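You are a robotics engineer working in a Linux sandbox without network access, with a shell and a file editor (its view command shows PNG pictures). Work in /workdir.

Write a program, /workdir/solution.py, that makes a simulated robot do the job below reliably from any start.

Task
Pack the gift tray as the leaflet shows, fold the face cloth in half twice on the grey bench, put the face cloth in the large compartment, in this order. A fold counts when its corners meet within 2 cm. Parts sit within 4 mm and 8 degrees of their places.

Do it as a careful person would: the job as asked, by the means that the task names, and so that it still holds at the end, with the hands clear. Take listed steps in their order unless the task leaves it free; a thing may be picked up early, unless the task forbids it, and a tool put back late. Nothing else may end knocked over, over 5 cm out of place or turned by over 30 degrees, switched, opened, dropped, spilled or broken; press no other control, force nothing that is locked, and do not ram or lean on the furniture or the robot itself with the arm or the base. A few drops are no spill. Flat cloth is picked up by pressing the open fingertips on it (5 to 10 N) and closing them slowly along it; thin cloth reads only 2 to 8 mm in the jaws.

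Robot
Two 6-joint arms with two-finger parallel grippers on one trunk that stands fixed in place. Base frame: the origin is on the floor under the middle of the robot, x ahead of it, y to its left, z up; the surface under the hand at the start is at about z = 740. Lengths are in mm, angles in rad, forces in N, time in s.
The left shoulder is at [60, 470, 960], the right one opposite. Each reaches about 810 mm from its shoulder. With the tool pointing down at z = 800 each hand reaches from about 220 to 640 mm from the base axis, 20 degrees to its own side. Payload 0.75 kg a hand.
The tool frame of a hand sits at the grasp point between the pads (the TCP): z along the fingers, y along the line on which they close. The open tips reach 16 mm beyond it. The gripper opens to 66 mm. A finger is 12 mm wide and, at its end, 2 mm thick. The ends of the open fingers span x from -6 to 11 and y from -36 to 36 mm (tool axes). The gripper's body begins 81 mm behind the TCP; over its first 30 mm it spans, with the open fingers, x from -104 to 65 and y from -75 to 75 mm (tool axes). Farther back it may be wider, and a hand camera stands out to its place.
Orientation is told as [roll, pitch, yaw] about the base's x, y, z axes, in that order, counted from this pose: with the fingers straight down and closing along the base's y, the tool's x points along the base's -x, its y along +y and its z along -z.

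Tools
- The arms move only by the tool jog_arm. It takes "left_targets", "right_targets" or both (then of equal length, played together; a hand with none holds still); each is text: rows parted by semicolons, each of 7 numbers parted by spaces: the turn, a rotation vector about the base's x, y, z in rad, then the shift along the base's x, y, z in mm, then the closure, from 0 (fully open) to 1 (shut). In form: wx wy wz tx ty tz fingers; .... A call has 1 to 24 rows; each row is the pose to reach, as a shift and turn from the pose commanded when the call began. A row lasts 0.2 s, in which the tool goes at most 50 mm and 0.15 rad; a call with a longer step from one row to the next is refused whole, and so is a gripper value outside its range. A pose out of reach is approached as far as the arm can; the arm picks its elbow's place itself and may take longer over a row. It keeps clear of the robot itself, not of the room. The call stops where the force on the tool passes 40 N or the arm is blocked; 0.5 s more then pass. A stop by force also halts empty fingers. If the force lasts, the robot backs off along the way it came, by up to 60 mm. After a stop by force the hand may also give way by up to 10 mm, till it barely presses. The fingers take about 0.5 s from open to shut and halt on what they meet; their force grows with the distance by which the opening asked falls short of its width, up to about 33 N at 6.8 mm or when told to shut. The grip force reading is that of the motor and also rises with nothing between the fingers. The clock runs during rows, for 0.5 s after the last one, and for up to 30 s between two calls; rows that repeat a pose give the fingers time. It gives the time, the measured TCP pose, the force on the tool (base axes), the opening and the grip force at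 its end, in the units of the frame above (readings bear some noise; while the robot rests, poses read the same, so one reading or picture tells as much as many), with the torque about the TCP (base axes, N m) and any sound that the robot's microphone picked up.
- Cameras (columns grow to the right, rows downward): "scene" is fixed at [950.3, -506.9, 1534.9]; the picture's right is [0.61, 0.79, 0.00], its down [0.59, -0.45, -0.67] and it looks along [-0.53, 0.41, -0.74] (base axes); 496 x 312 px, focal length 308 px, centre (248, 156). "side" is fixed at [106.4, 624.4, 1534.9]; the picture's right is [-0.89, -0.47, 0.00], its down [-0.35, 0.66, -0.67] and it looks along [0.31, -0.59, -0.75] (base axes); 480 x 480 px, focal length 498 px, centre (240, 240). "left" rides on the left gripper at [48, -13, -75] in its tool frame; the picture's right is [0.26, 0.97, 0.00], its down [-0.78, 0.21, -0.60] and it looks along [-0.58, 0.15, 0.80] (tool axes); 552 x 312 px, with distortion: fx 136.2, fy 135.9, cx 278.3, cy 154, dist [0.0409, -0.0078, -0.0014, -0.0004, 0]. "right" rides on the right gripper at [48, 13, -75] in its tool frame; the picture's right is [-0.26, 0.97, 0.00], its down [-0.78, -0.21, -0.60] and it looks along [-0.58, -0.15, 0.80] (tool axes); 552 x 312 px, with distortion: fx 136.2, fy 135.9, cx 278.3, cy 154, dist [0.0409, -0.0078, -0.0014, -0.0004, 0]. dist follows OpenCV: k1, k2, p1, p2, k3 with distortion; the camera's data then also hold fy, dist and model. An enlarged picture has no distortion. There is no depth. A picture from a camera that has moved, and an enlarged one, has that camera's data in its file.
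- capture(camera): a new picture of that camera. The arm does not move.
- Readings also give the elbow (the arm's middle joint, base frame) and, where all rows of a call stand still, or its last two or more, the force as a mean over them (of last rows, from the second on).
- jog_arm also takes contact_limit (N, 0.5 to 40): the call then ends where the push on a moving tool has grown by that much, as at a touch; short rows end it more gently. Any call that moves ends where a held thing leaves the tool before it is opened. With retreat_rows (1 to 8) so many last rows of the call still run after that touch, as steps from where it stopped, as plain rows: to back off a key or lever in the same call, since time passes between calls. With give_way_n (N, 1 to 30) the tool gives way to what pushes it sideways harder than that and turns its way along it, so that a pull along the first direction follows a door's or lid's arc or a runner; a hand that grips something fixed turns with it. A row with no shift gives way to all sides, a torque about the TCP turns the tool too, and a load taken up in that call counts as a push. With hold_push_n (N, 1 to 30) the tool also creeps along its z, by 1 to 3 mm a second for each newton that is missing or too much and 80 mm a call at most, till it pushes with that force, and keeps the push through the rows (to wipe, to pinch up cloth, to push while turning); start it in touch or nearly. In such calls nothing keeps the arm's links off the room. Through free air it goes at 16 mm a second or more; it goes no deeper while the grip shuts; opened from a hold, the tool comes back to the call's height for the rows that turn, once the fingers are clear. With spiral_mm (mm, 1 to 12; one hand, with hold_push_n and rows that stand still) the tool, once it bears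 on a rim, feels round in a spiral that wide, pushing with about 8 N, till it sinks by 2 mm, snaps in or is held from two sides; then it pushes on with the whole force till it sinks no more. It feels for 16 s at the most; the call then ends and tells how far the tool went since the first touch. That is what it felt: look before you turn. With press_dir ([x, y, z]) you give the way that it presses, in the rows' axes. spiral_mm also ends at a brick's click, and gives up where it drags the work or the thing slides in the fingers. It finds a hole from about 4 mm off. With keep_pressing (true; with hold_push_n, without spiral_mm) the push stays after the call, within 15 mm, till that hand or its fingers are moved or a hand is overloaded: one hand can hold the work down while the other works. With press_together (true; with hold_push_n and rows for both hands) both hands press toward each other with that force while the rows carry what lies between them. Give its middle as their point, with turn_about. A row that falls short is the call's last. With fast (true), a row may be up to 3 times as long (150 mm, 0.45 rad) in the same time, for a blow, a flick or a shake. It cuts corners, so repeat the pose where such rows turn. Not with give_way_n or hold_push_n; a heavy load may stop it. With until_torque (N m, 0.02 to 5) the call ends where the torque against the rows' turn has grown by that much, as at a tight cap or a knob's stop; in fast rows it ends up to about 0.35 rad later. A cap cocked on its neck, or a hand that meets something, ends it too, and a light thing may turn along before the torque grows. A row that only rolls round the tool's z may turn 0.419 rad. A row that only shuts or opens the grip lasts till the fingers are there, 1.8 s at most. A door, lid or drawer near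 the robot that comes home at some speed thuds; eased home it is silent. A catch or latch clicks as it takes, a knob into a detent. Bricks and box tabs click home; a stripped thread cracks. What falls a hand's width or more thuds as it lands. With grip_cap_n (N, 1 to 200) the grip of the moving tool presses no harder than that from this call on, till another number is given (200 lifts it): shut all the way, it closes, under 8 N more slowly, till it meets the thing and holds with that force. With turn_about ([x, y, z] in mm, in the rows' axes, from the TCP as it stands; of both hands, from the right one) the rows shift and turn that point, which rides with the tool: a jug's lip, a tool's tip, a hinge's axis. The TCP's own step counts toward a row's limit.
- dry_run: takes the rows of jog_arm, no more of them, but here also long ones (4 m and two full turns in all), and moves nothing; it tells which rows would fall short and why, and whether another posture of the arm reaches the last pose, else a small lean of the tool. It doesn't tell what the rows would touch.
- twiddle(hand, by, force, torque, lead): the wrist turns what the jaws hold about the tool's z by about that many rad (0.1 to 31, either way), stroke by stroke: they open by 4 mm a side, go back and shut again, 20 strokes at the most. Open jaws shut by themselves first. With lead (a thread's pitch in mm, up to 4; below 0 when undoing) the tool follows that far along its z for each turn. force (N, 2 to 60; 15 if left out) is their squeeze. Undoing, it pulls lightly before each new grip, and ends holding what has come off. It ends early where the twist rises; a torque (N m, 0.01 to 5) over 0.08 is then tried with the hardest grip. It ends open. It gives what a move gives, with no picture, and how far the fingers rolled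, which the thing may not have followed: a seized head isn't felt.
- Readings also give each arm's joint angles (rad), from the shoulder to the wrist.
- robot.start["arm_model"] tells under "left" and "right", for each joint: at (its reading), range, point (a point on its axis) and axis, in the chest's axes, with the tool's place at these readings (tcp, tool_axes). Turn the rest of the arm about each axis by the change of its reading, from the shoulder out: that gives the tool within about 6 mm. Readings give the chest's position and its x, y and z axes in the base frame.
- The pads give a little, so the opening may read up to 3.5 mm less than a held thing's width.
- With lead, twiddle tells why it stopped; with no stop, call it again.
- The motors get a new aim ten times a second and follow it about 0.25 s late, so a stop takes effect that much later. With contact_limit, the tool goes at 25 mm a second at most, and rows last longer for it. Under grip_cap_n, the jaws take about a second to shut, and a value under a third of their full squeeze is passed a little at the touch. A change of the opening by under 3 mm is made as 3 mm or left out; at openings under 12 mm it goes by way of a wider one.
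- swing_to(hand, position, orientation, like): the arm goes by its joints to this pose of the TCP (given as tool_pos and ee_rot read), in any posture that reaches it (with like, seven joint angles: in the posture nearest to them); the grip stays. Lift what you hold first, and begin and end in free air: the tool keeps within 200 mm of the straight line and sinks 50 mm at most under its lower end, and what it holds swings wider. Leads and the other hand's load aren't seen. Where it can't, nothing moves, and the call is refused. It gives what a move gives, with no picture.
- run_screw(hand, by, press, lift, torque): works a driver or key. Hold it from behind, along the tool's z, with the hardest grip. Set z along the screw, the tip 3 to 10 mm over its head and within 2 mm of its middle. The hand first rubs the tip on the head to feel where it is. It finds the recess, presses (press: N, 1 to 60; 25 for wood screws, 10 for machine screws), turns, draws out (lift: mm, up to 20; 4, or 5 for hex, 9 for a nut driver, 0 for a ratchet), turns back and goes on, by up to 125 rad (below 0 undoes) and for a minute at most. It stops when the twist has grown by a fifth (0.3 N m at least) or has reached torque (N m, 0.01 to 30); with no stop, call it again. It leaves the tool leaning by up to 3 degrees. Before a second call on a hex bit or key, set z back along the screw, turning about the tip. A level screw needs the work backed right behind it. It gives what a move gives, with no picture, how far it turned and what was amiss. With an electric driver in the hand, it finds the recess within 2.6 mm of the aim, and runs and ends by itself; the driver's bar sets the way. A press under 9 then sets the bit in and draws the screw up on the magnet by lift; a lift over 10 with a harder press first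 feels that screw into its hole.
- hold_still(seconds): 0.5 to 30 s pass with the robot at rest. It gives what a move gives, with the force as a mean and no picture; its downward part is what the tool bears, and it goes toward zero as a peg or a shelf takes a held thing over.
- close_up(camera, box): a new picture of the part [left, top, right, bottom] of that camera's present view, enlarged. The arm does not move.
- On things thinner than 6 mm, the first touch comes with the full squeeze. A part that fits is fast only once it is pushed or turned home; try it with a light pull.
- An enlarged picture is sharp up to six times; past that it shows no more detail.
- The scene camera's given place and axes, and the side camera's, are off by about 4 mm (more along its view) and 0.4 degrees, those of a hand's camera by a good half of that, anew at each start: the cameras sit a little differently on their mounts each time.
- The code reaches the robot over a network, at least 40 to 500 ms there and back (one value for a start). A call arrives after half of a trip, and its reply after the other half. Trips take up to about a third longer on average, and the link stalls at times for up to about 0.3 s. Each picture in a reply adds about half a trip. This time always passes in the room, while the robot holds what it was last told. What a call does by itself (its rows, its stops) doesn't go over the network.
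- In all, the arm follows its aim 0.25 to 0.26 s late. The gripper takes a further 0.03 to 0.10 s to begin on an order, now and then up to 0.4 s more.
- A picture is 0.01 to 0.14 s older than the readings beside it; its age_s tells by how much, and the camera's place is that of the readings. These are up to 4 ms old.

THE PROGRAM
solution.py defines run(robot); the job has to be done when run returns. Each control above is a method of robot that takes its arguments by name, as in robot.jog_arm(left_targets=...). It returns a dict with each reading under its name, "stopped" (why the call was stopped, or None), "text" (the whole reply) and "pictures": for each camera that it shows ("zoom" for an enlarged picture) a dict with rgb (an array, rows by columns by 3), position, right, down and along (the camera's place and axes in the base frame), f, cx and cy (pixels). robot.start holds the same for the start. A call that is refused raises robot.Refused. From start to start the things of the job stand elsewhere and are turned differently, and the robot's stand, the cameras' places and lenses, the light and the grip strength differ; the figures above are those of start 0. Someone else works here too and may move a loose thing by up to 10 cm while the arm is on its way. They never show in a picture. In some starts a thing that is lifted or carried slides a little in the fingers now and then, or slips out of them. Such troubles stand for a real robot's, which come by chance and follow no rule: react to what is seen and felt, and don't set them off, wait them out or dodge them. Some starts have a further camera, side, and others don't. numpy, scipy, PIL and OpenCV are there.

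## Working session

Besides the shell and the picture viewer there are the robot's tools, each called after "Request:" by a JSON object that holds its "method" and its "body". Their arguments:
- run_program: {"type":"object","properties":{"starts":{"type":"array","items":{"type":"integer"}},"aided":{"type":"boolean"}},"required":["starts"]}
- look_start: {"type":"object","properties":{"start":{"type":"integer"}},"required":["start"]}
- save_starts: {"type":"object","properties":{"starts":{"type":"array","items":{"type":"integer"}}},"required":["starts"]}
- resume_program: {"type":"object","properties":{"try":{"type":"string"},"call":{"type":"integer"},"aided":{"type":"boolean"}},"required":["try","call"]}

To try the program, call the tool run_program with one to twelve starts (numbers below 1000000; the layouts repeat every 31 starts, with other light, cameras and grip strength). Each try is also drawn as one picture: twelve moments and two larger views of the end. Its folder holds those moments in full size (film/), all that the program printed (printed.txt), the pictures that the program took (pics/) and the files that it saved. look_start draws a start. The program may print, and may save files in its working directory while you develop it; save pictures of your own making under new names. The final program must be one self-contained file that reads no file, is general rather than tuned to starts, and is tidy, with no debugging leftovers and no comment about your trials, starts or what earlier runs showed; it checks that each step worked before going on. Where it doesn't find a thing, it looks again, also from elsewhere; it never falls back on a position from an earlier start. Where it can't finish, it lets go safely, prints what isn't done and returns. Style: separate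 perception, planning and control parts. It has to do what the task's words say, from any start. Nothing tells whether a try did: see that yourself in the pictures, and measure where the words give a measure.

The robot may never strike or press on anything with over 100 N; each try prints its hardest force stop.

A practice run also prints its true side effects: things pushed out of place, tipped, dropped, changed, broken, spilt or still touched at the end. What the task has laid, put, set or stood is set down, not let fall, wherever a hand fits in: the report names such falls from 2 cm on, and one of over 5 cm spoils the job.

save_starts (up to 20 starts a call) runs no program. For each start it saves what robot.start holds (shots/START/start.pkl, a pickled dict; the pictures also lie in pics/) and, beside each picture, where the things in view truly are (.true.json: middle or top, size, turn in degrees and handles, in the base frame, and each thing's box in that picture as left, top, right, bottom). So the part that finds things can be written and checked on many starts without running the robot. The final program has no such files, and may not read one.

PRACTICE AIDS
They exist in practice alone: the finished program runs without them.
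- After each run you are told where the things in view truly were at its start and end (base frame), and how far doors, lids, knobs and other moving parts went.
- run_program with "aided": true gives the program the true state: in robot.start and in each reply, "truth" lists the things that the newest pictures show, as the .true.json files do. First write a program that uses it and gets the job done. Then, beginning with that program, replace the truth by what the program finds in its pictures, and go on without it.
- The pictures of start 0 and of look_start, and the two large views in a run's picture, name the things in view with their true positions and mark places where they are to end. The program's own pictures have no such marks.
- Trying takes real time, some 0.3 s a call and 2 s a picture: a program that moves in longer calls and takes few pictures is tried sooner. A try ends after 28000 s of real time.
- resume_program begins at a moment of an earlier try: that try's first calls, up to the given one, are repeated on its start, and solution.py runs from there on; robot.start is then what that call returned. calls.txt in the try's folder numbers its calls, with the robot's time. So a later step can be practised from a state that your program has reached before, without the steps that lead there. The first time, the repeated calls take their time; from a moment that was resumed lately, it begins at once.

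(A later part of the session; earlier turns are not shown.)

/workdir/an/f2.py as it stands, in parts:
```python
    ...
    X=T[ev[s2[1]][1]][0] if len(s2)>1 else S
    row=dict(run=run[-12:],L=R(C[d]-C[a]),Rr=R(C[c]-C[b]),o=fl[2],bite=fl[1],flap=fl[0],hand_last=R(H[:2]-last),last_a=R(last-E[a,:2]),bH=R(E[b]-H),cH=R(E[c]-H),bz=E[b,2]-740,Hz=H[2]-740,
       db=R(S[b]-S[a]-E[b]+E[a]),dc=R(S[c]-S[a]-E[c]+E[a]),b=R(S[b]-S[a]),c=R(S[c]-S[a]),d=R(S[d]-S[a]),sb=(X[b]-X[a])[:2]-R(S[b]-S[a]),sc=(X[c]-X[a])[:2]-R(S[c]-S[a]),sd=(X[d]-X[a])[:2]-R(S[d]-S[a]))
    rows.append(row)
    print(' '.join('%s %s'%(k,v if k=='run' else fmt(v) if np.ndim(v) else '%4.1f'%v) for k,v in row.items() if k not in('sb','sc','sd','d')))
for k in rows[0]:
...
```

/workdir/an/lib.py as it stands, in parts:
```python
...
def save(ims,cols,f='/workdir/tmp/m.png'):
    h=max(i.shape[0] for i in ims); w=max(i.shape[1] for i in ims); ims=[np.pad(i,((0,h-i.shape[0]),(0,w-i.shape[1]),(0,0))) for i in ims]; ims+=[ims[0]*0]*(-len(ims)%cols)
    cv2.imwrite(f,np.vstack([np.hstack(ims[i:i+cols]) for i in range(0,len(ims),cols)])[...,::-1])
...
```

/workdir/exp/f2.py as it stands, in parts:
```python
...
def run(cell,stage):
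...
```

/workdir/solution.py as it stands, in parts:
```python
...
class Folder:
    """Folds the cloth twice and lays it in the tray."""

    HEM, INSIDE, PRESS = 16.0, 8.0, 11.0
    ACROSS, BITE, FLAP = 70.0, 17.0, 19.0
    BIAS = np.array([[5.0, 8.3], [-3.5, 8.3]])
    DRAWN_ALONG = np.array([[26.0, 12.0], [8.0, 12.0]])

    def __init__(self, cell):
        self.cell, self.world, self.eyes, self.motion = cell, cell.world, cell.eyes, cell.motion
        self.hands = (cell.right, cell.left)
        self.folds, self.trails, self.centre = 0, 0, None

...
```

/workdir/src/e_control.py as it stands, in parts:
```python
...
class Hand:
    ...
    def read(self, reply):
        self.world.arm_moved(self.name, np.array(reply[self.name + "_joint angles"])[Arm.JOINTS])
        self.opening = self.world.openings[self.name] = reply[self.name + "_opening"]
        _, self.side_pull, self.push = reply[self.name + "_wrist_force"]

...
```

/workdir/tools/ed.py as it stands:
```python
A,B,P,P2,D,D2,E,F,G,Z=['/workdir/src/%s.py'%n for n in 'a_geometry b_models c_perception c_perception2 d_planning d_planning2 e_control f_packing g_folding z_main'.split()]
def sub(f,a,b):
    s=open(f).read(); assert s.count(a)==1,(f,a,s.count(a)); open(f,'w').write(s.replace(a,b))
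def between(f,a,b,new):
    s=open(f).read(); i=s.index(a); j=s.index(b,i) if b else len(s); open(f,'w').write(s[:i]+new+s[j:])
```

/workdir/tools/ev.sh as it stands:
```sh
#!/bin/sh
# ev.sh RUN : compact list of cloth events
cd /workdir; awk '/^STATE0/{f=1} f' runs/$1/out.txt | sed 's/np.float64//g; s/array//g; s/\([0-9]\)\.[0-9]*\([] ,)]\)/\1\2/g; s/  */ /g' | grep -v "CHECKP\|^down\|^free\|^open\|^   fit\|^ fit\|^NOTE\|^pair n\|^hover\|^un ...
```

```bash
cd /workdir; cat > tools/f2pics.sh <<'E'
#!/bin/sh
cd /workdir; fs=""
for r in "$@"; do n=$(grep "^STATE1" runs/$r/out.txt | head -1 | awk '{print substr($2,2)}'); set -- $(for f in runs/$r/o*_right.jpg; do k=$(basename $f | cut -c2-4 | sed 's/^0*//'); [ $k -ge $n ] && echo $f; done); fs="$fs $1 $4 $5"; done
python3 - $fs <<'P'
import sys
from PIL import Image
ims=[Image.open(f) for f in sys.argv[1:]]
ims=[i.crop((0,0,i.height,i.height)).resize((480,480)) for i in ims]
W=Image.new('RGB',(480*3,480*(len(ims)//3)))
for k,i in enumerate(ims): W.paste(i,(480*(k%3),480*(k//3)))
W.save('tmp/m.png')
P
E
chmod +x tools/f2pics.sh; tools/f2pics.sh 064_start285 064_start313 064_start316; for s in 285 313 316; do W=150 tools/ev.sh 064_start$s | grep -A12 "^STATE1"; done
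```

```text
STATE1 n113 t164 [[418 103 743] [424 -171 743] [433 -171 748] [421 102 755]] 0 760 | r [365 -18 989] o65 Fz-6
 first [ 368 -169] 95.3063906997159
 first [ 368 -168 ] 95.3063906997159
pinched n122 t175 [[420 91 743] [414 -182 743] [430 -177 765] [423 90 755]] 0 772 | r [ 367 -149 742] o8 Fz6
 flap 38 18 8.7
arc n123 t179 [[419 89 743] [390 -63 855] [421 -6 880] [422 88 755]] 0 885 | r [354 -20 852] o6 Fz-0
 last [344 93]
 flap 37 18 6.9
arc n125 t182 [419 89 743] rel [[3 -1 12] [-24 -64 31] [-8 -13 51]] 0 805 SPREAD 69 | r [346 56 765 ] o7 Fz2
 box 20257 [147 146] 1.0
STATE2 n133 t195 [419 89 743] rel [[3 0 9] [-9 12 15] [-19 -2 23]] 0 779 SPREAD 22 | r [320 0 992] o65 Fz1
scooped n138 t210 [417 101 743] rel [[2 1 9] [-10 12 15] [-20 -4 22]] 0 776 SPREAD 23 | r [351 8 747] o9 Fz6
stow n139 t215 [569 -51 743] rel [[3 1 9] [-12 11 15] [-18 -6 22]] 0 802 SPREAD 22 | r [ 514 -142 770] o8 Fz-5
STATE1 n86 t136 [[423 198 743] [443 -76 743] [454 -74 748] [426 198 754]] 0 759 | r [352 29 992] o66 Fz-6
 first [388 -80] 97.57314556658409
 first [388 -80] 97.57314556658409
pinched n97 t149 [[425 188 744] [431 -86 744] [446 -83 767] [428 187 754]] 0 768 | r [389 -61 743] o10 Fz10
 flap 54 19 10.5
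arc n98 t153 [[426 187 744] [413 39 861] [431 47 877] [429 185 755]] 0 878 | r [372 64 852] o9 Fz-1
 last [353 185 ]
 flap 52 19 9.0
arc n100 t156 [426 186 744] rel [[3 -2 11] [-16 -73 25] [0 -64 43]] 0 801 SPREAD 75 | r [364 130 764] o9 Fz3
 box 21432 [149 154] 1.0
STATE2 n108 t172 [427 185 744] rel [[3 0 9] [-15 13 18] [-21 -8 19]] 0 784 SPREAD 25 | r [312 56 977] o65 Fz-4
scooped n114 t187 [423 196 744] rel [[3 0 9] [-15 11 18] [-20 -12 19]] 0 776 SPREAD 26 | r [371 89 750] o9 Fz4
stow n115 t192 [520 55 743] rel [[3 -1 10] [-15 8 18] [-20 -14 20]] 0 798 SPREAD 26 | r [465 -49 772] o8 Fz-4
STATE1 n93 t142 [[451 76 745] [445 -202 743] [454 -195 752] [449 75 756]] 0 760 | r [392 -41 990] o65 Fz-6
 first [ 384 -192] 92.54520520827111
 first [ 384 -192] 92.54520520827111
STOP 103 stopped in row 4 right hand: the held thing left the tool; the commanded pose is now the measured one
pinched n104 t153 [[450 64 746] [424 -205 756] [447 -202 767] [449 63 756]] 0 777 | r [ 384 -175 741] o7 Fz7
 flap 41 21 7.2
arc n105 t157 [[452 57 746] [409 -80 872] [448 -52 872] [450 56 756]] 0 883 | r [377 -47 850] o5 Fz-1
 last [373 64]
 flap 38 21 5.6
arc n107 t160 [452 57 746] rel [[-2 -1 10] [-37 -37 42] [-15 -16 43]] 0 808 SPREAD 52 | r [372 24 762] o5 Fz3
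 box 19946 [142 148] 1.0
STATE2 n115 t175 [454 56 745] rel [[-2 0 8] [-10 5 15] [-25 -12 18]] 0 791 SPREAD 28 | r [344 -19 983] o66 Fz-5
scooped n120 t189 [453 66 745] rel [[-2 0 8] [-10 4 15] [-25 -13 19]] 0 783 SPREAD 28 | r [379 -29 746] o9 Fz6
```

View /workdir/tmp/m.png

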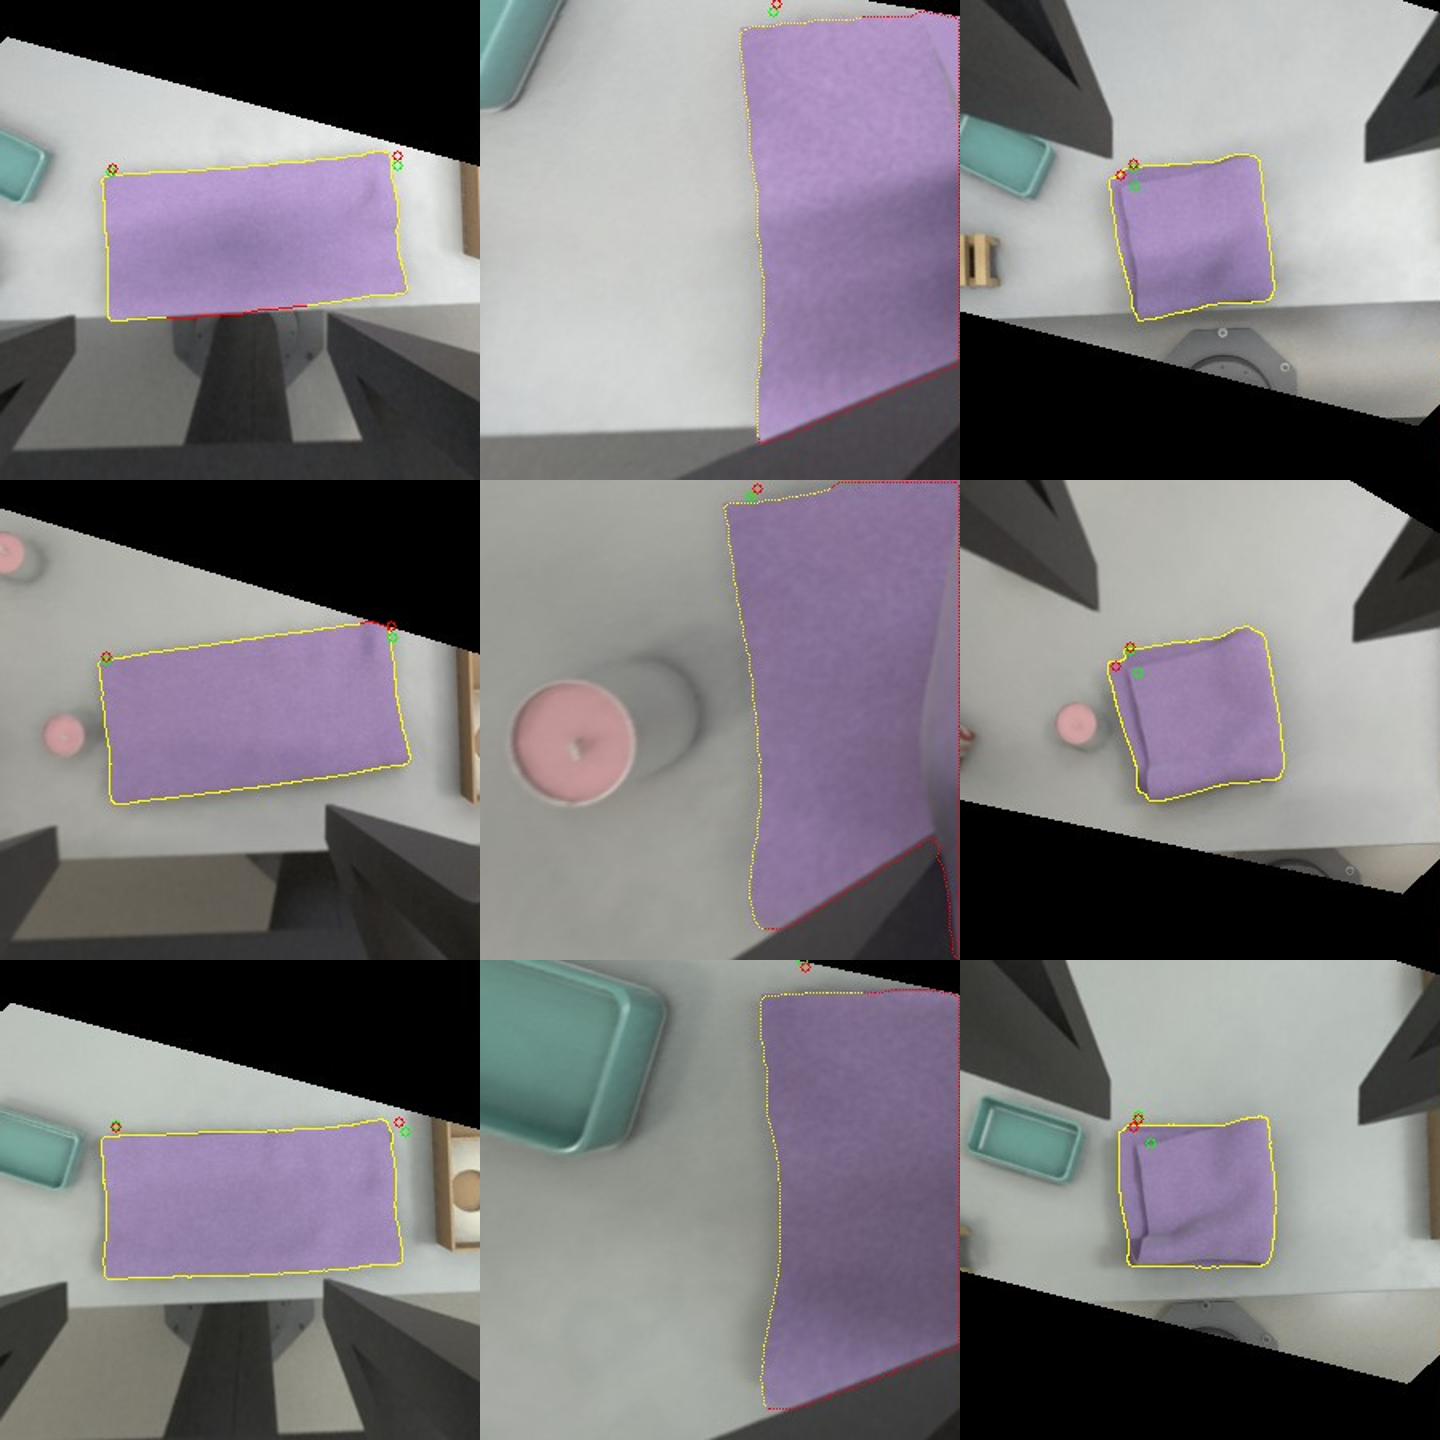

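```bash
cd /workdir; python3 - <<'E'
import re
s=open('an/f2.py').read()
s=s.replace("row=dict(run=run[-12:],","tw=np.degrees(np.arctan2(*(C[a]+C[d]-C[b]-C[c])[1::-1])); row=dict(run=run[-12:],werr=deg-tw,")
s=s.replace("if k not in('sb','sc','sd','d')","if k not in('sb','sc','sd','d','bH','cH','bz','Hz','db','dc')")
open('an/f2.py','w').write(s)
E
python3 an/f2.py '057*' '058*' '060*' '063*' '064*'; grep -l "soap" runs/05[78]*/out.txt | wc -l; grep -c "fit n" runs/057_start31/out.txt runs/058_start55/out.txt runs/064_start285/out.txt
```

```text
run /057_start31 werr -1.6 L  -5,  1 Rr   3, 11 o  7.0 bite 16.9 flap 28.4 hand_last   5,-30 last_a -64, -1 b   2,  5 c   3, 13
run /057_start39 werr  0.1 L  -7,  1 Rr   3, 11 o  7.4 bite 16.1 flap 25.1 hand_last   5,-23 last_a -74,  6 b   1,  2 c   1, 10
run /057_start41 werr  0.1 L   4, -9 Rr  -3,  6 o 10.4 bite 16.3 flap 23.3 hand_last  -1,-24 last_a -61, -6 b   2,  1 c  -8, 18
run /057_start43 werr -0.8 L  -9,  4 Rr   5, 14 o  7.0 bite 17.7 flap 30.7 hand_last   3,-28 last_a -75,  4 b   0,  3 c   3,  7
run /057_start45 werr  0.4 L  -3,  4 Rr   3, 11 o  6.6 bite 19.0 flap 38.0 hand_last   4,-37 last_a -67,  7 b   3, -6 c   5,  2
run /057_start46 werr -1.2 L  -6,  5 Rr   7, 13 o  6.8 bite 16.3 flap 26.3 hand_last   1,-28 last_a -73,  4 b  -3,  7 c   0, 12
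run /057_start48 werr  0.6 L   2, -7 Rr  -1, 17 o  6.3 bite 16.6 flap 30.6 hand_last   2,-29 last_a -65,  3 b   0,  0 c   0,  8
run /057_start52 werr -1.4 L  -5, -7 Rr  -8,  5 o  7.2 bite 16.6 flap 30.1 hand_last   3,-31 last_a -62, -7 b   9, -6 c  -7, 12
run /057_start53 werr  1.4 L   1, -6 Rr  -8, 11 o  6.7 bite 15.3 flap 22.8 hand_last   4,-23 last_a -67,  3 b   9,  1 c   0, 14
run /057_start68 werr -1.0 L  -3,  1 Rr   0, 14 o  5.9 bite 18.3 flap 29.3 hand_last  -1,-30 last_a -62, -1 b  -2, -1 c  -2,  6
run /058_start55 werr -0.7 L -10,  4 Rr   3, 13 o  7.0 bite 17.3 flap 26.8 hand_last   2,-27 last_a -69,  5 b  -3,  8 c  -1, 12
run /058_start56 werr -1.2 L -12,  1 Rr   4, 13 o  6.5 bite 19.0 flap 40.0 hand_last   0,-42 last_a -65,  1 b  -1, -1 c   1,  2
run /058_start57 werr -0.7 L -10, -3 Rr   3, 16 o  7.4 bite 21.1 flap 29.6 hand_last   1,-32 last_a -75,  5 b  -5,  2 c  -2, -3
run /058_start58 werr -1.1 L  -7,  3 Rr   2, 13 o  6.3 bite 17.1 flap 28.6 hand_last   1,-28 last_a -63,  0 b   1,  4 c   1,  9
run /058_start60 werr -1.4 L -13,  3 Rr   2, 15 o  7.0 bite 17.7 flap 25.7 hand_last   0,-27 last_a -65,  2 b  -9,  5 c  -4,  6
run /058_start62 werr -1.4 L  -8, -1 Rr   8, 20 o  6.6 bite 18.6 flap 28.1 hand_last   4,-27 last_a -68, -3 b  -4,  4 c   6,  3
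run /058_start63 werr  0.2 L  -8,  3 Rr  -1, 23 o  6.3 bite 16.0 flap 27.0 hand_last   5,-26 last_a -72,  3 b  -4, -1 c  -3,  6
run /058_start69 werr -1.6 L  -9, -1 Rr   2, 13 o  7.0 bite 16.3 flap 29.3 hand_last   2,-28 last_a -63, -4 b   0,  0 c   2,  2
run /058_start71 werr 11.9 L  -9, 22 Rr  -3, 36 o  7.0 bite 27.3 flap 31.8 hand_last   2,-32 last_a -74, 19 b -59, 26 c -62, 12
run 060_start100 werr -0.1 L   2,-13 Rr  -7,  4 o  8.5 bite 19.1 flap 31.1 hand_last   1,-29 last_a -64, -7 b  11,-13 c  -4,  7
run 060_start102 werr -0.4 L  -6, -7 Rr  -1, 13 o  6.1 bite 16.8 flap 27.8 hand_last   4,-28 last_a -70, -4 b   0,  2 c   4,  6
run 060_start110 werr -0.9 L  -9,  5 Rr   9, 13 o  5.5 bite 15.6 flap 28.1 hand_last   6,-28 last_a -70,  7 b  -1, 16 c   7, 16
run 060_start111 werr -1.3 L  -6, -1 Rr  -2,  8 o  6.8 bite 18.0 flap 26.0 hand_last   1,-26 last_a -58, -3 b   0,  7 c  -6, 18
run 060_start113 werr -1.3 L  -4,  0 Rr   4, 13 o  6.1 bite 16.7 flap 23.7 hand_last  -3,-23 last_a -67, -1 b  -5, 11 c  -3, 15
run 060_start116 werr -0.6 L  -7,  0 Rr   0, 10 o  7.5 bite 16.8 flap 23.3 hand_last   1,-24 last_a -70,  2 b  -6,  0 c  -4,  6
run 060_start118 werr -0.6 L  -4,  3 Rr   3,  9 o  6.5 bite 20.0 flap 38.5 hand_last   3,-36 last_a -61,  0 b   5, -5 c   2,  9
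run 060_start119 werr -0.8 L  -8, -2 Rr  -3,  8 o  6.8 bite 17.1 flap 24.1 hand_last  -2,-26 last_a -73,  1 b  -1,  5 c  -8, 17
run 060_start493 werr  0.1 L   1, -6 Rr   1,  8 o  6.5 bite 17.9 flap 28.4 hand_last   2,-27 last_a -63, -5 b   5, -1 c   1, 12
run /060_start93 werr -1.0 L  -8,  1 Rr   8, 12 o  6.5 bite 17.3 flap 29.8 hand_last   4,-30 last_a -71, -2 b  -1,  9 c   1, 15
run /060_start97 werr -0.6 L  -3,-13 Rr -10,  4 o  6.6 bite 16.7 flap 25.7 hand_last   2,-25 last_a -67,-11 b   5, -3 c  -8, 10
run /060_start99 werr -0.6 L  -5, -7 Rr  -3,  7 o  7.2 bite 16.5 flap 27.0 hand_last  -1,-25 last_a -62, -8 b  -1, -1 c  -8, 11
run 063_start219 werr -2.2 L -13, 16 Rr  11, 22 o  6.7 bite 19.6 flap 27.6 hand_last  -4,-27 last_a -69,  9 b  -4, 16 c   6,  9
run 063_start220 werr  2.2 L  -6,  4 Rr   5,  9 o  6.5 bite 19.6 flap 41.6 hand_last  -1,-40 last_a -76, 11 b -17, 19 c -18, 31
run 063_start221 werr -3.0 L  -9, -4 Rr  -2,  3 o  7.7 bite 18.3 flap 25.3 hand_last  -5,-28 last_a -53, -8 b  -1,  0 c  -5, 12
run 063_start223 werr  2.1 L -11,  4 Rr   7,  6 o  6.6 bite 17.6 flap 28.6 hand_last  -7,-29 last_a -79, 14 b -16, 25 c -12, 28
run 063_start224 werr  1.3 L  -9,  9 Rr   8, 13 o  7.2 bite 18.4 flap 34.9 hand_last  -8,-35 last_a -73, 13 b -24, 15 c -16, 20
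run 063_start228 werr  1.6 L  -3,  7 Rr   9, 13 o  6.1 bite 15.3 flap 26.8 hand_last  -2,-25 last_a -73, 11 b -22, 18 c -12, 21
run 063_start232 werr -1.0 L -11, 10 Rr  14, 16 o  6.6 bite 15.7 flap 26.2 hand_last  -6,-24 last_a -74, 11 b -13, 14 c  -3, 18
run 063_start237 werr  0.4 L  -4,  6 Rr   7, 14 o 11.3 bite 15.3 flap 22.3 hand_last  -6,-21 last_a -73, 13 b -14,-10 c  -7, 12
run 063_start250 werr -2.8 L -11, 11 Rr   8, 17 o  6.5 bite 17.8 flap 26.8 hand_last  -5,-27 last_a -66,  5 b   1,  9 c   6, 12
run 063_start259 werr  1.6 L  -4,  6 Rr  15, 15 o  7.5 bite 16.3 flap 31.3 hand_last  -3,-29 last_a -73, 16 b -22, 18 c  -8, 22
run 063_start263 werr  1.4 L  -4,  9 Rr   5, 10 o  6.2 bite 18.1 flap 26.6 hand_last  -2,-26 last_a -74, 11 b -16, 18 c -10, 22
run 063_start586 werr -1.3 L  -9,  7 Rr   7, 10 o  6.2 bite 16.8 flap 31.8 hand_last  -1,-30 last_a -62,  3 b  -3, 17 c   1, 26
run 064_start281 werr -1.2 L -10, 13 Rr   4, 18 o  5.9 bite 17.2 flap 34.2 hand_last   3,-35 last_a -66,  6 b   3, 10 c  10,  7
run 064_start282 werr  2.4 L  -2,  2 Rr   5,  5 o  8.8 bite 17.1 flap 45.6 hand_last   3,-47 last_a -72,  9 b -14, -6 c  -7,  7
run 064_start283 werr -3.3 L  -4, -2 Rr   3,  4 o  7.0 bite 16.9 flap 32.9 hand_last   2,-33 last_a -55, -9 b   1, -9 c   4,  9
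run 064_start285 werr  3.4 L   3, -1 Rr   9, -1 o  6.9 bite 18.2 flap 37.2 hand_last  -2,-37 last_a -74, 11 b -19,  0 c  -8, 13
run 064_start286 werr  2.5 L  -4,  5 Rr   2, 10 o  6.6 bite 15.2 flap 37.7 hand_last   1,-36 last_a -68,  9 b -10,  8 c  -2, 16
run 064_start290 werr  1.1 L  -8, 11 Rr  10, 19 o  6.1 bite 16.3 flap 42.8 hand_last   4,-42 last_a -72, 19 b -12,  4 c  -2,  6
run 064_start294 werr  0.4 L  -6, 11 Rr   9, 11 o  6.6 bite 18.8 flap 37.3 hand_last  -1,-37 last_a -74, 12 b -11,  3 c   0,  6
run 064_start299 werr  0.4 L  -8,  8 Rr   4,  7 o  6.0 bite 16.0 flap 31.5 hand_last   0,-30 last_a -74,  9 b  -7,  6 c  -1, 12
run 064_start312 werr -3.2 L -11, 10 Rr   5, 17 o  4.5 bite 18.3 flap 34.8 hand_last  -3,-35 last_a -66,  6 b  -5,-17 c   7,-11
run 064_start313 werr  2.5 L   3,  0 Rr  11,  1 o  9.0 bite 19.8 flap 52.3 hand_last   4,-56 last_a -72,  9 b -22, -5 c -13, 15
run 064_start316 werr  2.6 L  -2, -1 Rr   9,  7 o  5.6 bite 21.1 flap 38.6 hand_last  -2,-40 last_a -79, 11 b -26,-11 c -10,  5
run 064_start321 werr  0.2 L  -5,  5 Rr   7,  8 o  7.5 bite 20.1 flap 41.6 hand_last   2,-42 last_a -70, 11 b  -4, -8 c   2,  2
werr -0.6 1.2 2.2
L [-6.   2.8] [4.  6.1] [4.1 6.8]
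Rr [ 3.8 11.3] [5.7 5.1] [5.5 6.1]
o 6.6 0.6 1.1
bite 17.2 1.4 1.9
flap 29.3 4.6 6.3
hand_last [  0.9 -28.9] [3.3 4.5] [3.3 6.7]
last_a [-69.5   4.5] [6.  8.5] [5.7 7.3]
bH [ 46.1 -29.2] [5.5 8.3] [ 7.7 13.4]
cH [63.2 20.5] [6.3 8.2] [9.8 9.8]
bz 41.0 10.4 8.8
Hz 25.0 1.0 1.8
db [16.6 60.4] [5.4 9.4] [ 5.7 17.2]
dc [ 1.6 16.9] [ 1.3 10. ] [ 2.4 14.4]
b [-3.   2.9] [6.5 7.7] [11.3  9.3]
c [-2.  11.7] [6.8 7. ] [10.   7.4]
d [-5.8  2.9] [4.1 5. ] [4.2 6.7]
sb [ 3.1 -4.9] [1.6 2.8] [1.9 3.1]
sc [-0.8 -0.8] [1.7 2.4] [1.6 3.2]
sd [-0.   1.7] [1.3 2.4] [1.1 2.7]
24
runs/057_start31/out.txt:147
runs/058_start55/out.txt:118
runs/064_start285/out.txt:5
```

```bash
cd /workdir; sed -n 1,215p src/f_packing.py
```

```text
# ========================================================================= the job

class Cell:
    """The robot with its picture of the world, and the skills that both parts of the job use."""

    def __init__(self, robot):
        self.world = World(robot.start)
        self.eyes = Eyes(robot, self.world)
        self.motion = Motion(robot, self.world)
        self.left, self.right = (self.motion.hands[name] for name in HANDS)
        self.tray = Thing(TRAY)

    @property
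    def front(self):
        """The least x at which the bench is known to bear."""
        return self.world.outline_points(self.tray)[:, 0].min() - 10

    @property
    def far(self):
        return self.world.outline_points(self.tray)[:, 0].max()

    @property
    def beside(self):
        """The y from which on the bench is clear of the tray."""
        return self.world.outline_points(self.tray)[:, 1].max()

    def go(self, hand, path, **options):
        stopped = self.motion.follow({hand: path}, **options)
        if stopped and "left the tool" not in stopped:
            self.motion.follow({hand: [raised(hand.pose, 40)]})
        return not stopped

    def travel(self, hand, pose, gap=None):
        """Takes an empty hand to a pose, high enough to pass over everything."""
        here = hand.pose
        path = [pose]
        if norm(pose[:2] - here[:2]) > 60 or abs(pose[3] - here[3]) > 0.5:
            path = [raised(end, max(0.0, TRAVEL_Z - end[2])) for end in (here, pose)] + path
        return self.go(hand, path, gaps={hand: hand.gap if gap is None else gap})

    def rest(self, *hands):
        for hand in hands:
            if norm(hand.pose[:3] - RESTING[hand.name][:3]) > 30 or norm(hand.pose[3:] - RESTING[hand.name][3:]) > 0.15:
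                self.travel(hand, RESTING[hand.name])

    def calibrate_cameras(self):
        """Finds how each hand's camera sits on its mount from where the fingertips show."""
        for hand in (self.left, self.right):
            tips = apply(hand.tool, np.vstack(finger_pieces(hand.opening)))
            self.world.update(self.eyes.look(hand.name, tips), [Thing(FINGERS)], 4.5)

    def search(self, things, others=()):
        """Finds the things on the bench, looking from more places until all are clearly seen."""
        found = {thing.shape: [] for thing in things}
        taken = [self.world.place_of(other)[:2, 3] for other in others if other.base is not None]
        hands = (self.right, self.left) if TRAY in found else (self.left, self.right)
        stations = [(hand, lookouts(hand.name)[k]) for ks in ((0, 1), (2, 3)) for hand in hands for k in ks]
        for number, (hand, pose) in enumerate([*stations[:4], (None, None), *stations[4:]]):
            if hand:
                self.rest(self.left if hand is self.right else self.right)
                self.travel(hand, pose, Hand.WIDEST)
            view = self.eyes.look(hand.name if hand else "scene")
            for shape, best in found.items():
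                for sighting in sightings(view, self.world.camera(view), shape, *WORK_AREA):
                    if shape is TRAY or not (self.in_tray(sighting[1]) or any(norm(sighting[1] - p) < 40 for p in taken)):
                        best.append(sighting)
            chosen = choose_sightings(things, found)
            if number % 2 and all(thing in chosen and chosen[thing][0] > CLEAR_SCORE[thing.shape] for thing in things):
                break
        for thing, (_, place, yaw) in chosen.items():
            self.world.lay(thing, place, yaw, 30)
        missing = [thing.shape.name for thing in things if thing not in chosen]
        if missing:
            raise Trouble("not found: " + ", ".join(missing))

    def in_tray(self, place, margin=10):
        local = apply(inverse(self.world.place_of(self.tray)), np.array([*place, BENCH]))
        return bool((abs(local[:2]) < TRAY.size[:2] / 2 + margin).all())

    def resight(self, hand, thing, radius, others=()):
        """Finds a thing anew near where it was, from where the hand is. Returns the view that shows it, or None."""
        place = self.world.place_of(thing)[:3, 3]
        view = self.eyes.look(hand.name, place + ring(radius + thing.shape.size[0] / 2, 0))
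        if thing is self.tray and thing.contents:
            self.world.jostled(thing)
            if self.world.update(view, [thing], 8, least=0.78):
                return view
        rivals = [self.world.place_of(other)[:2, 3] for other in [*others, *self.tray.contents]
                  if other.shape.colours == thing.shape.colours]
        found = sightings(view, self.world.camera(view), thing.shape, place[:2] - radius, place[:2] + radius,
                          yaw_of(thing.base) if thing is self.tray else None)
        for score, spot, yaw in sorted(found, key=lambda s: norm(s[1] - place[:2]) / 400 - s[0]):
            if any(norm(spot - rival) < 30 for rival in rivals):
                continue
            if (thing is self.tray or not self.in_tray(spot)) and self.world.update_at(view, thing, spot, yaw):
                return view
            if (thing is not self.tray and (self.in_tray(place[:2], 120) or not self.in_tray(spot))
                    and score > 0.5 and self.world.update_at(view, thing, spot, yaw, level=False)):
                return view
        return None

    def set_down(self, hand, foot):
        """Lowers what a hand holds, whose foot is at that level, till it bears on something, and lets go."""
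        self.motion.follow({hand: [raised(hand.pose, BENCH - foot)]}, step=10, contact_limit=9)
        self.motion.set_jaws({hand: Hand.WIDEST}, rows=4)
        self.go(hand, [raised(hand.pose, 60)], step=20)

    def withdraw(self):
        """Sets down whatever the hands still hold, and takes them clear."""
        for hand in (self.right, self.left):
            if hand.gap == 0 and hand.opening > 1.2:
                self.set_down(hand, hand.pose[2] - 6)
            self.rest(hand)

    def look_at_tray(self, x=-40, z=210, yaw=0.0):
        """Measures the tray's place anew from above it. Tells whether it was seen."""
        tray = self.world.place_of(self.tray)
        place = apply(tray, np.array([x, 0, 0]))
        self.travel(self.right, turned_near(make_pose(place, BENCH + z, yaw_of(tray) + yaw), self.right.arm), Hand.WIDEST)
        return self.resight(self.right, self.tray, 110)

    def survey_tray(self):
        """Finds the tray, and learns the right arm's errors from two views of it."""
        for _ in range(3):
            self.search([self.tray])
            if self.look_at_tray() and self.look_at_tray(-60, 130, np.pi / 2):
                return
        raise Trouble("the tray was not found")


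CLEAR_SCORE = {TRAY: 0.6, DISH: 0.6, RACK: 0.8, SOAP: 0.72, LIGHT: 0.86}


def choose_sightings(things, found):
    """Gives each thing its best sighting, no two at one place."""
    chosen = {}
    ranked = sorted(((shape, sighting) for shape, group in found.items() for sighting in group),
                    key=lambda entry: CLEAR_SCORE[entry[0]] - entry[1][0])
    for shape, sighting in ranked:
        waiting = [thing for thing in things if thing.shape is shape and thing not in chosen]
        if waiting and all(norm(sighting[1] - other[1]) > 45 for other in chosen.values()):
            chosen[waiting[0]] = sighting
    return chosen


class Packer:
    """Puts the five parts in the tray."""

    HOLD_DOUBTS = [(1.5, 0.6, 1.2, 0.015, 0.025, 0.012), (2.5, 0.6, 1.5, 0.015, 0.2, 0.012),
                   (7.0, 0.6, 6.0, 0.015, 0.12, 0.012), (16.0, 0.6, 14.0, 0.015, 0.3, 0.012)]
    SEAT_DOUBTS = [(3.0, 3.0, 2.0, 0.04, 0.04, 0.06), (8.0, 8.0, 6.0, 0.18, 0.18, 0.18)]

    def __init__(self, cell, folder):
        self.cell, self.world, self.eyes, self.motion = cell, cell.world, cell.eyes, cell.motion
        self.folder, self.slides, self.crowded = folder, 0, None
        self.parts = [Thing(shape) for shape in (DISH, RACK, SOAP, LIGHT, LIGHT)]
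        self.packed = cell.tray.contents
        self.allowance, self.last_seen = {part: np.zeros(2) for part in self.parts}, None
        self.clutter = self.cloth = np.zeros((0, 2))

    def spots(self, part):
        """Where in the tray the leaflet has the part and, if it is stacked, where the one beneath it is."""
        index = self.parts.index(part)
        spot = np.array([WELLS_X, (0, 0, 0, -WELLS_Y, WELLS_Y)[index]])
        return [spot, self.packed[self.parts[index - 1]][:2, 3]] if part.shape in (RACK, SOAP) else [spot]

    def goal(self, part):
        spots = self.spots(part)
        place = 0.6 * spots[0] + 0.4 * spots[-1]
        return self.world.place_of(self.cell.tray) @ level_frame(*place, SEAT_LEVEL[part.shape], np.pi / 2)

    def others(self, part):
        return [other for other in self.parts if other is not part and other not in self.packed]

    def run(self):
        """Packs the parts that are not in their places, until a look over the tray shows them all there."""
        for _ in range(3):
            waiting = [part for part in self.parts if part not in self.packed]
            if waiting:
                self.cell.search(waiting)
            for part in waiting:
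                if not any(self.pack(part, attempt / 5) for attempt in range(7)):
                    raise Trouble("the %s is not in its place" % part.shape.name)
            if self.review():
                return
        raise Trouble("the parts do not stay in their places")

    def review(self):
        """Looks whether the parts that show from above are still in their places."""
        self.cell.rest(self.cell.left)
        if not (self.cell.look_at_tray(-60, 150, np.pi / 2) or self.cell.look_at_tray()):
            raise Trouble("the tray was not seen")
        for part in self.parts[2:]:
            if not self.in_place(part, 1.2):
                print("REVIEW FAILED", part.shape.name)  #D
                self.recover(self.cell.right, part, 1.2)
        return len(self.packed) == len(self.parts)

    def pack(self, part, slack):
        """One attempt to bring the part from where it is to its place; slack widens the limits that it must keep.

        If a stacked part comes to lie beside its place, the next attempt allows for that.
        """
        cell, hand = self.cell, self.cell.right
        if not cell.in_tray(self.world.place_of(part)[:2, 3]):
            self.map_bench(part)
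        costs = {other: self.grasp(other, part)[1] for other in (cell.left, hand)}
        if costs[hand] > max(0.45, costs[cell.left]):
            cell.rest(hand)
            if not (self.take(cell.left, part) and self.relay(part)):
                return self.recover(cell.left, part, slack)
        cell.rest(cell.left)
        verdict = self.in_place(part, slack) if self.take(hand, part) and self.insert(part) else None
```

```bash
cd /workdir; PYTHONPATH=tools python3 - <<'E'
from ed import *
sub(G,"ACROSS, BITE, FLAP = 70.0, 17.0, 19.0","ACROSS, BITE, FLAP = 70.0, 17.0, 14.5")
E
tools/final.sh; wc solution.py; python3 -m pyflakes solution.py 2>&1 | head; grep -n "print\|open(\|log(" solution.py; cat src/z_main.py; cp solution.py tmp/final_065.py
```

```text
  2154  13143 109697 solution.py
python3.13: No module named pyflakes
254:    """How far places on the bench are from the footprint of a shape."""
269:        self.log = np.log(self.rgb + 12)
631:        for within in (reach, *np.geomspace(reach, 1.0, int(2 * np.log(reach)) + 2), 0.5):
2153:        print("Not done: %s (%s)." % ("; ".join(name for name, _ in steps), trouble))


def run(robot):
    cell = Cell(robot)
    folder = Folder(cell)
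    packer = Packer(cell, folder)
    steps = [("finding the tray", cell.survey_tray), ("packing the tray", packer.run),
             ("folding the face cloth and laying it in the large compartment", folder.run),
             ("checking the packed parts", packer.run)]
    try:
        cell.calibrate_cameras()
        while steps:
            steps[0][1]()
            steps.pop(0)
    except (Trouble, robot.Refused) as trouble:
        print("Not done: %s (%s)." % ("; ".join(name for name, _ in steps), trouble))
    cell.withdraw()
```

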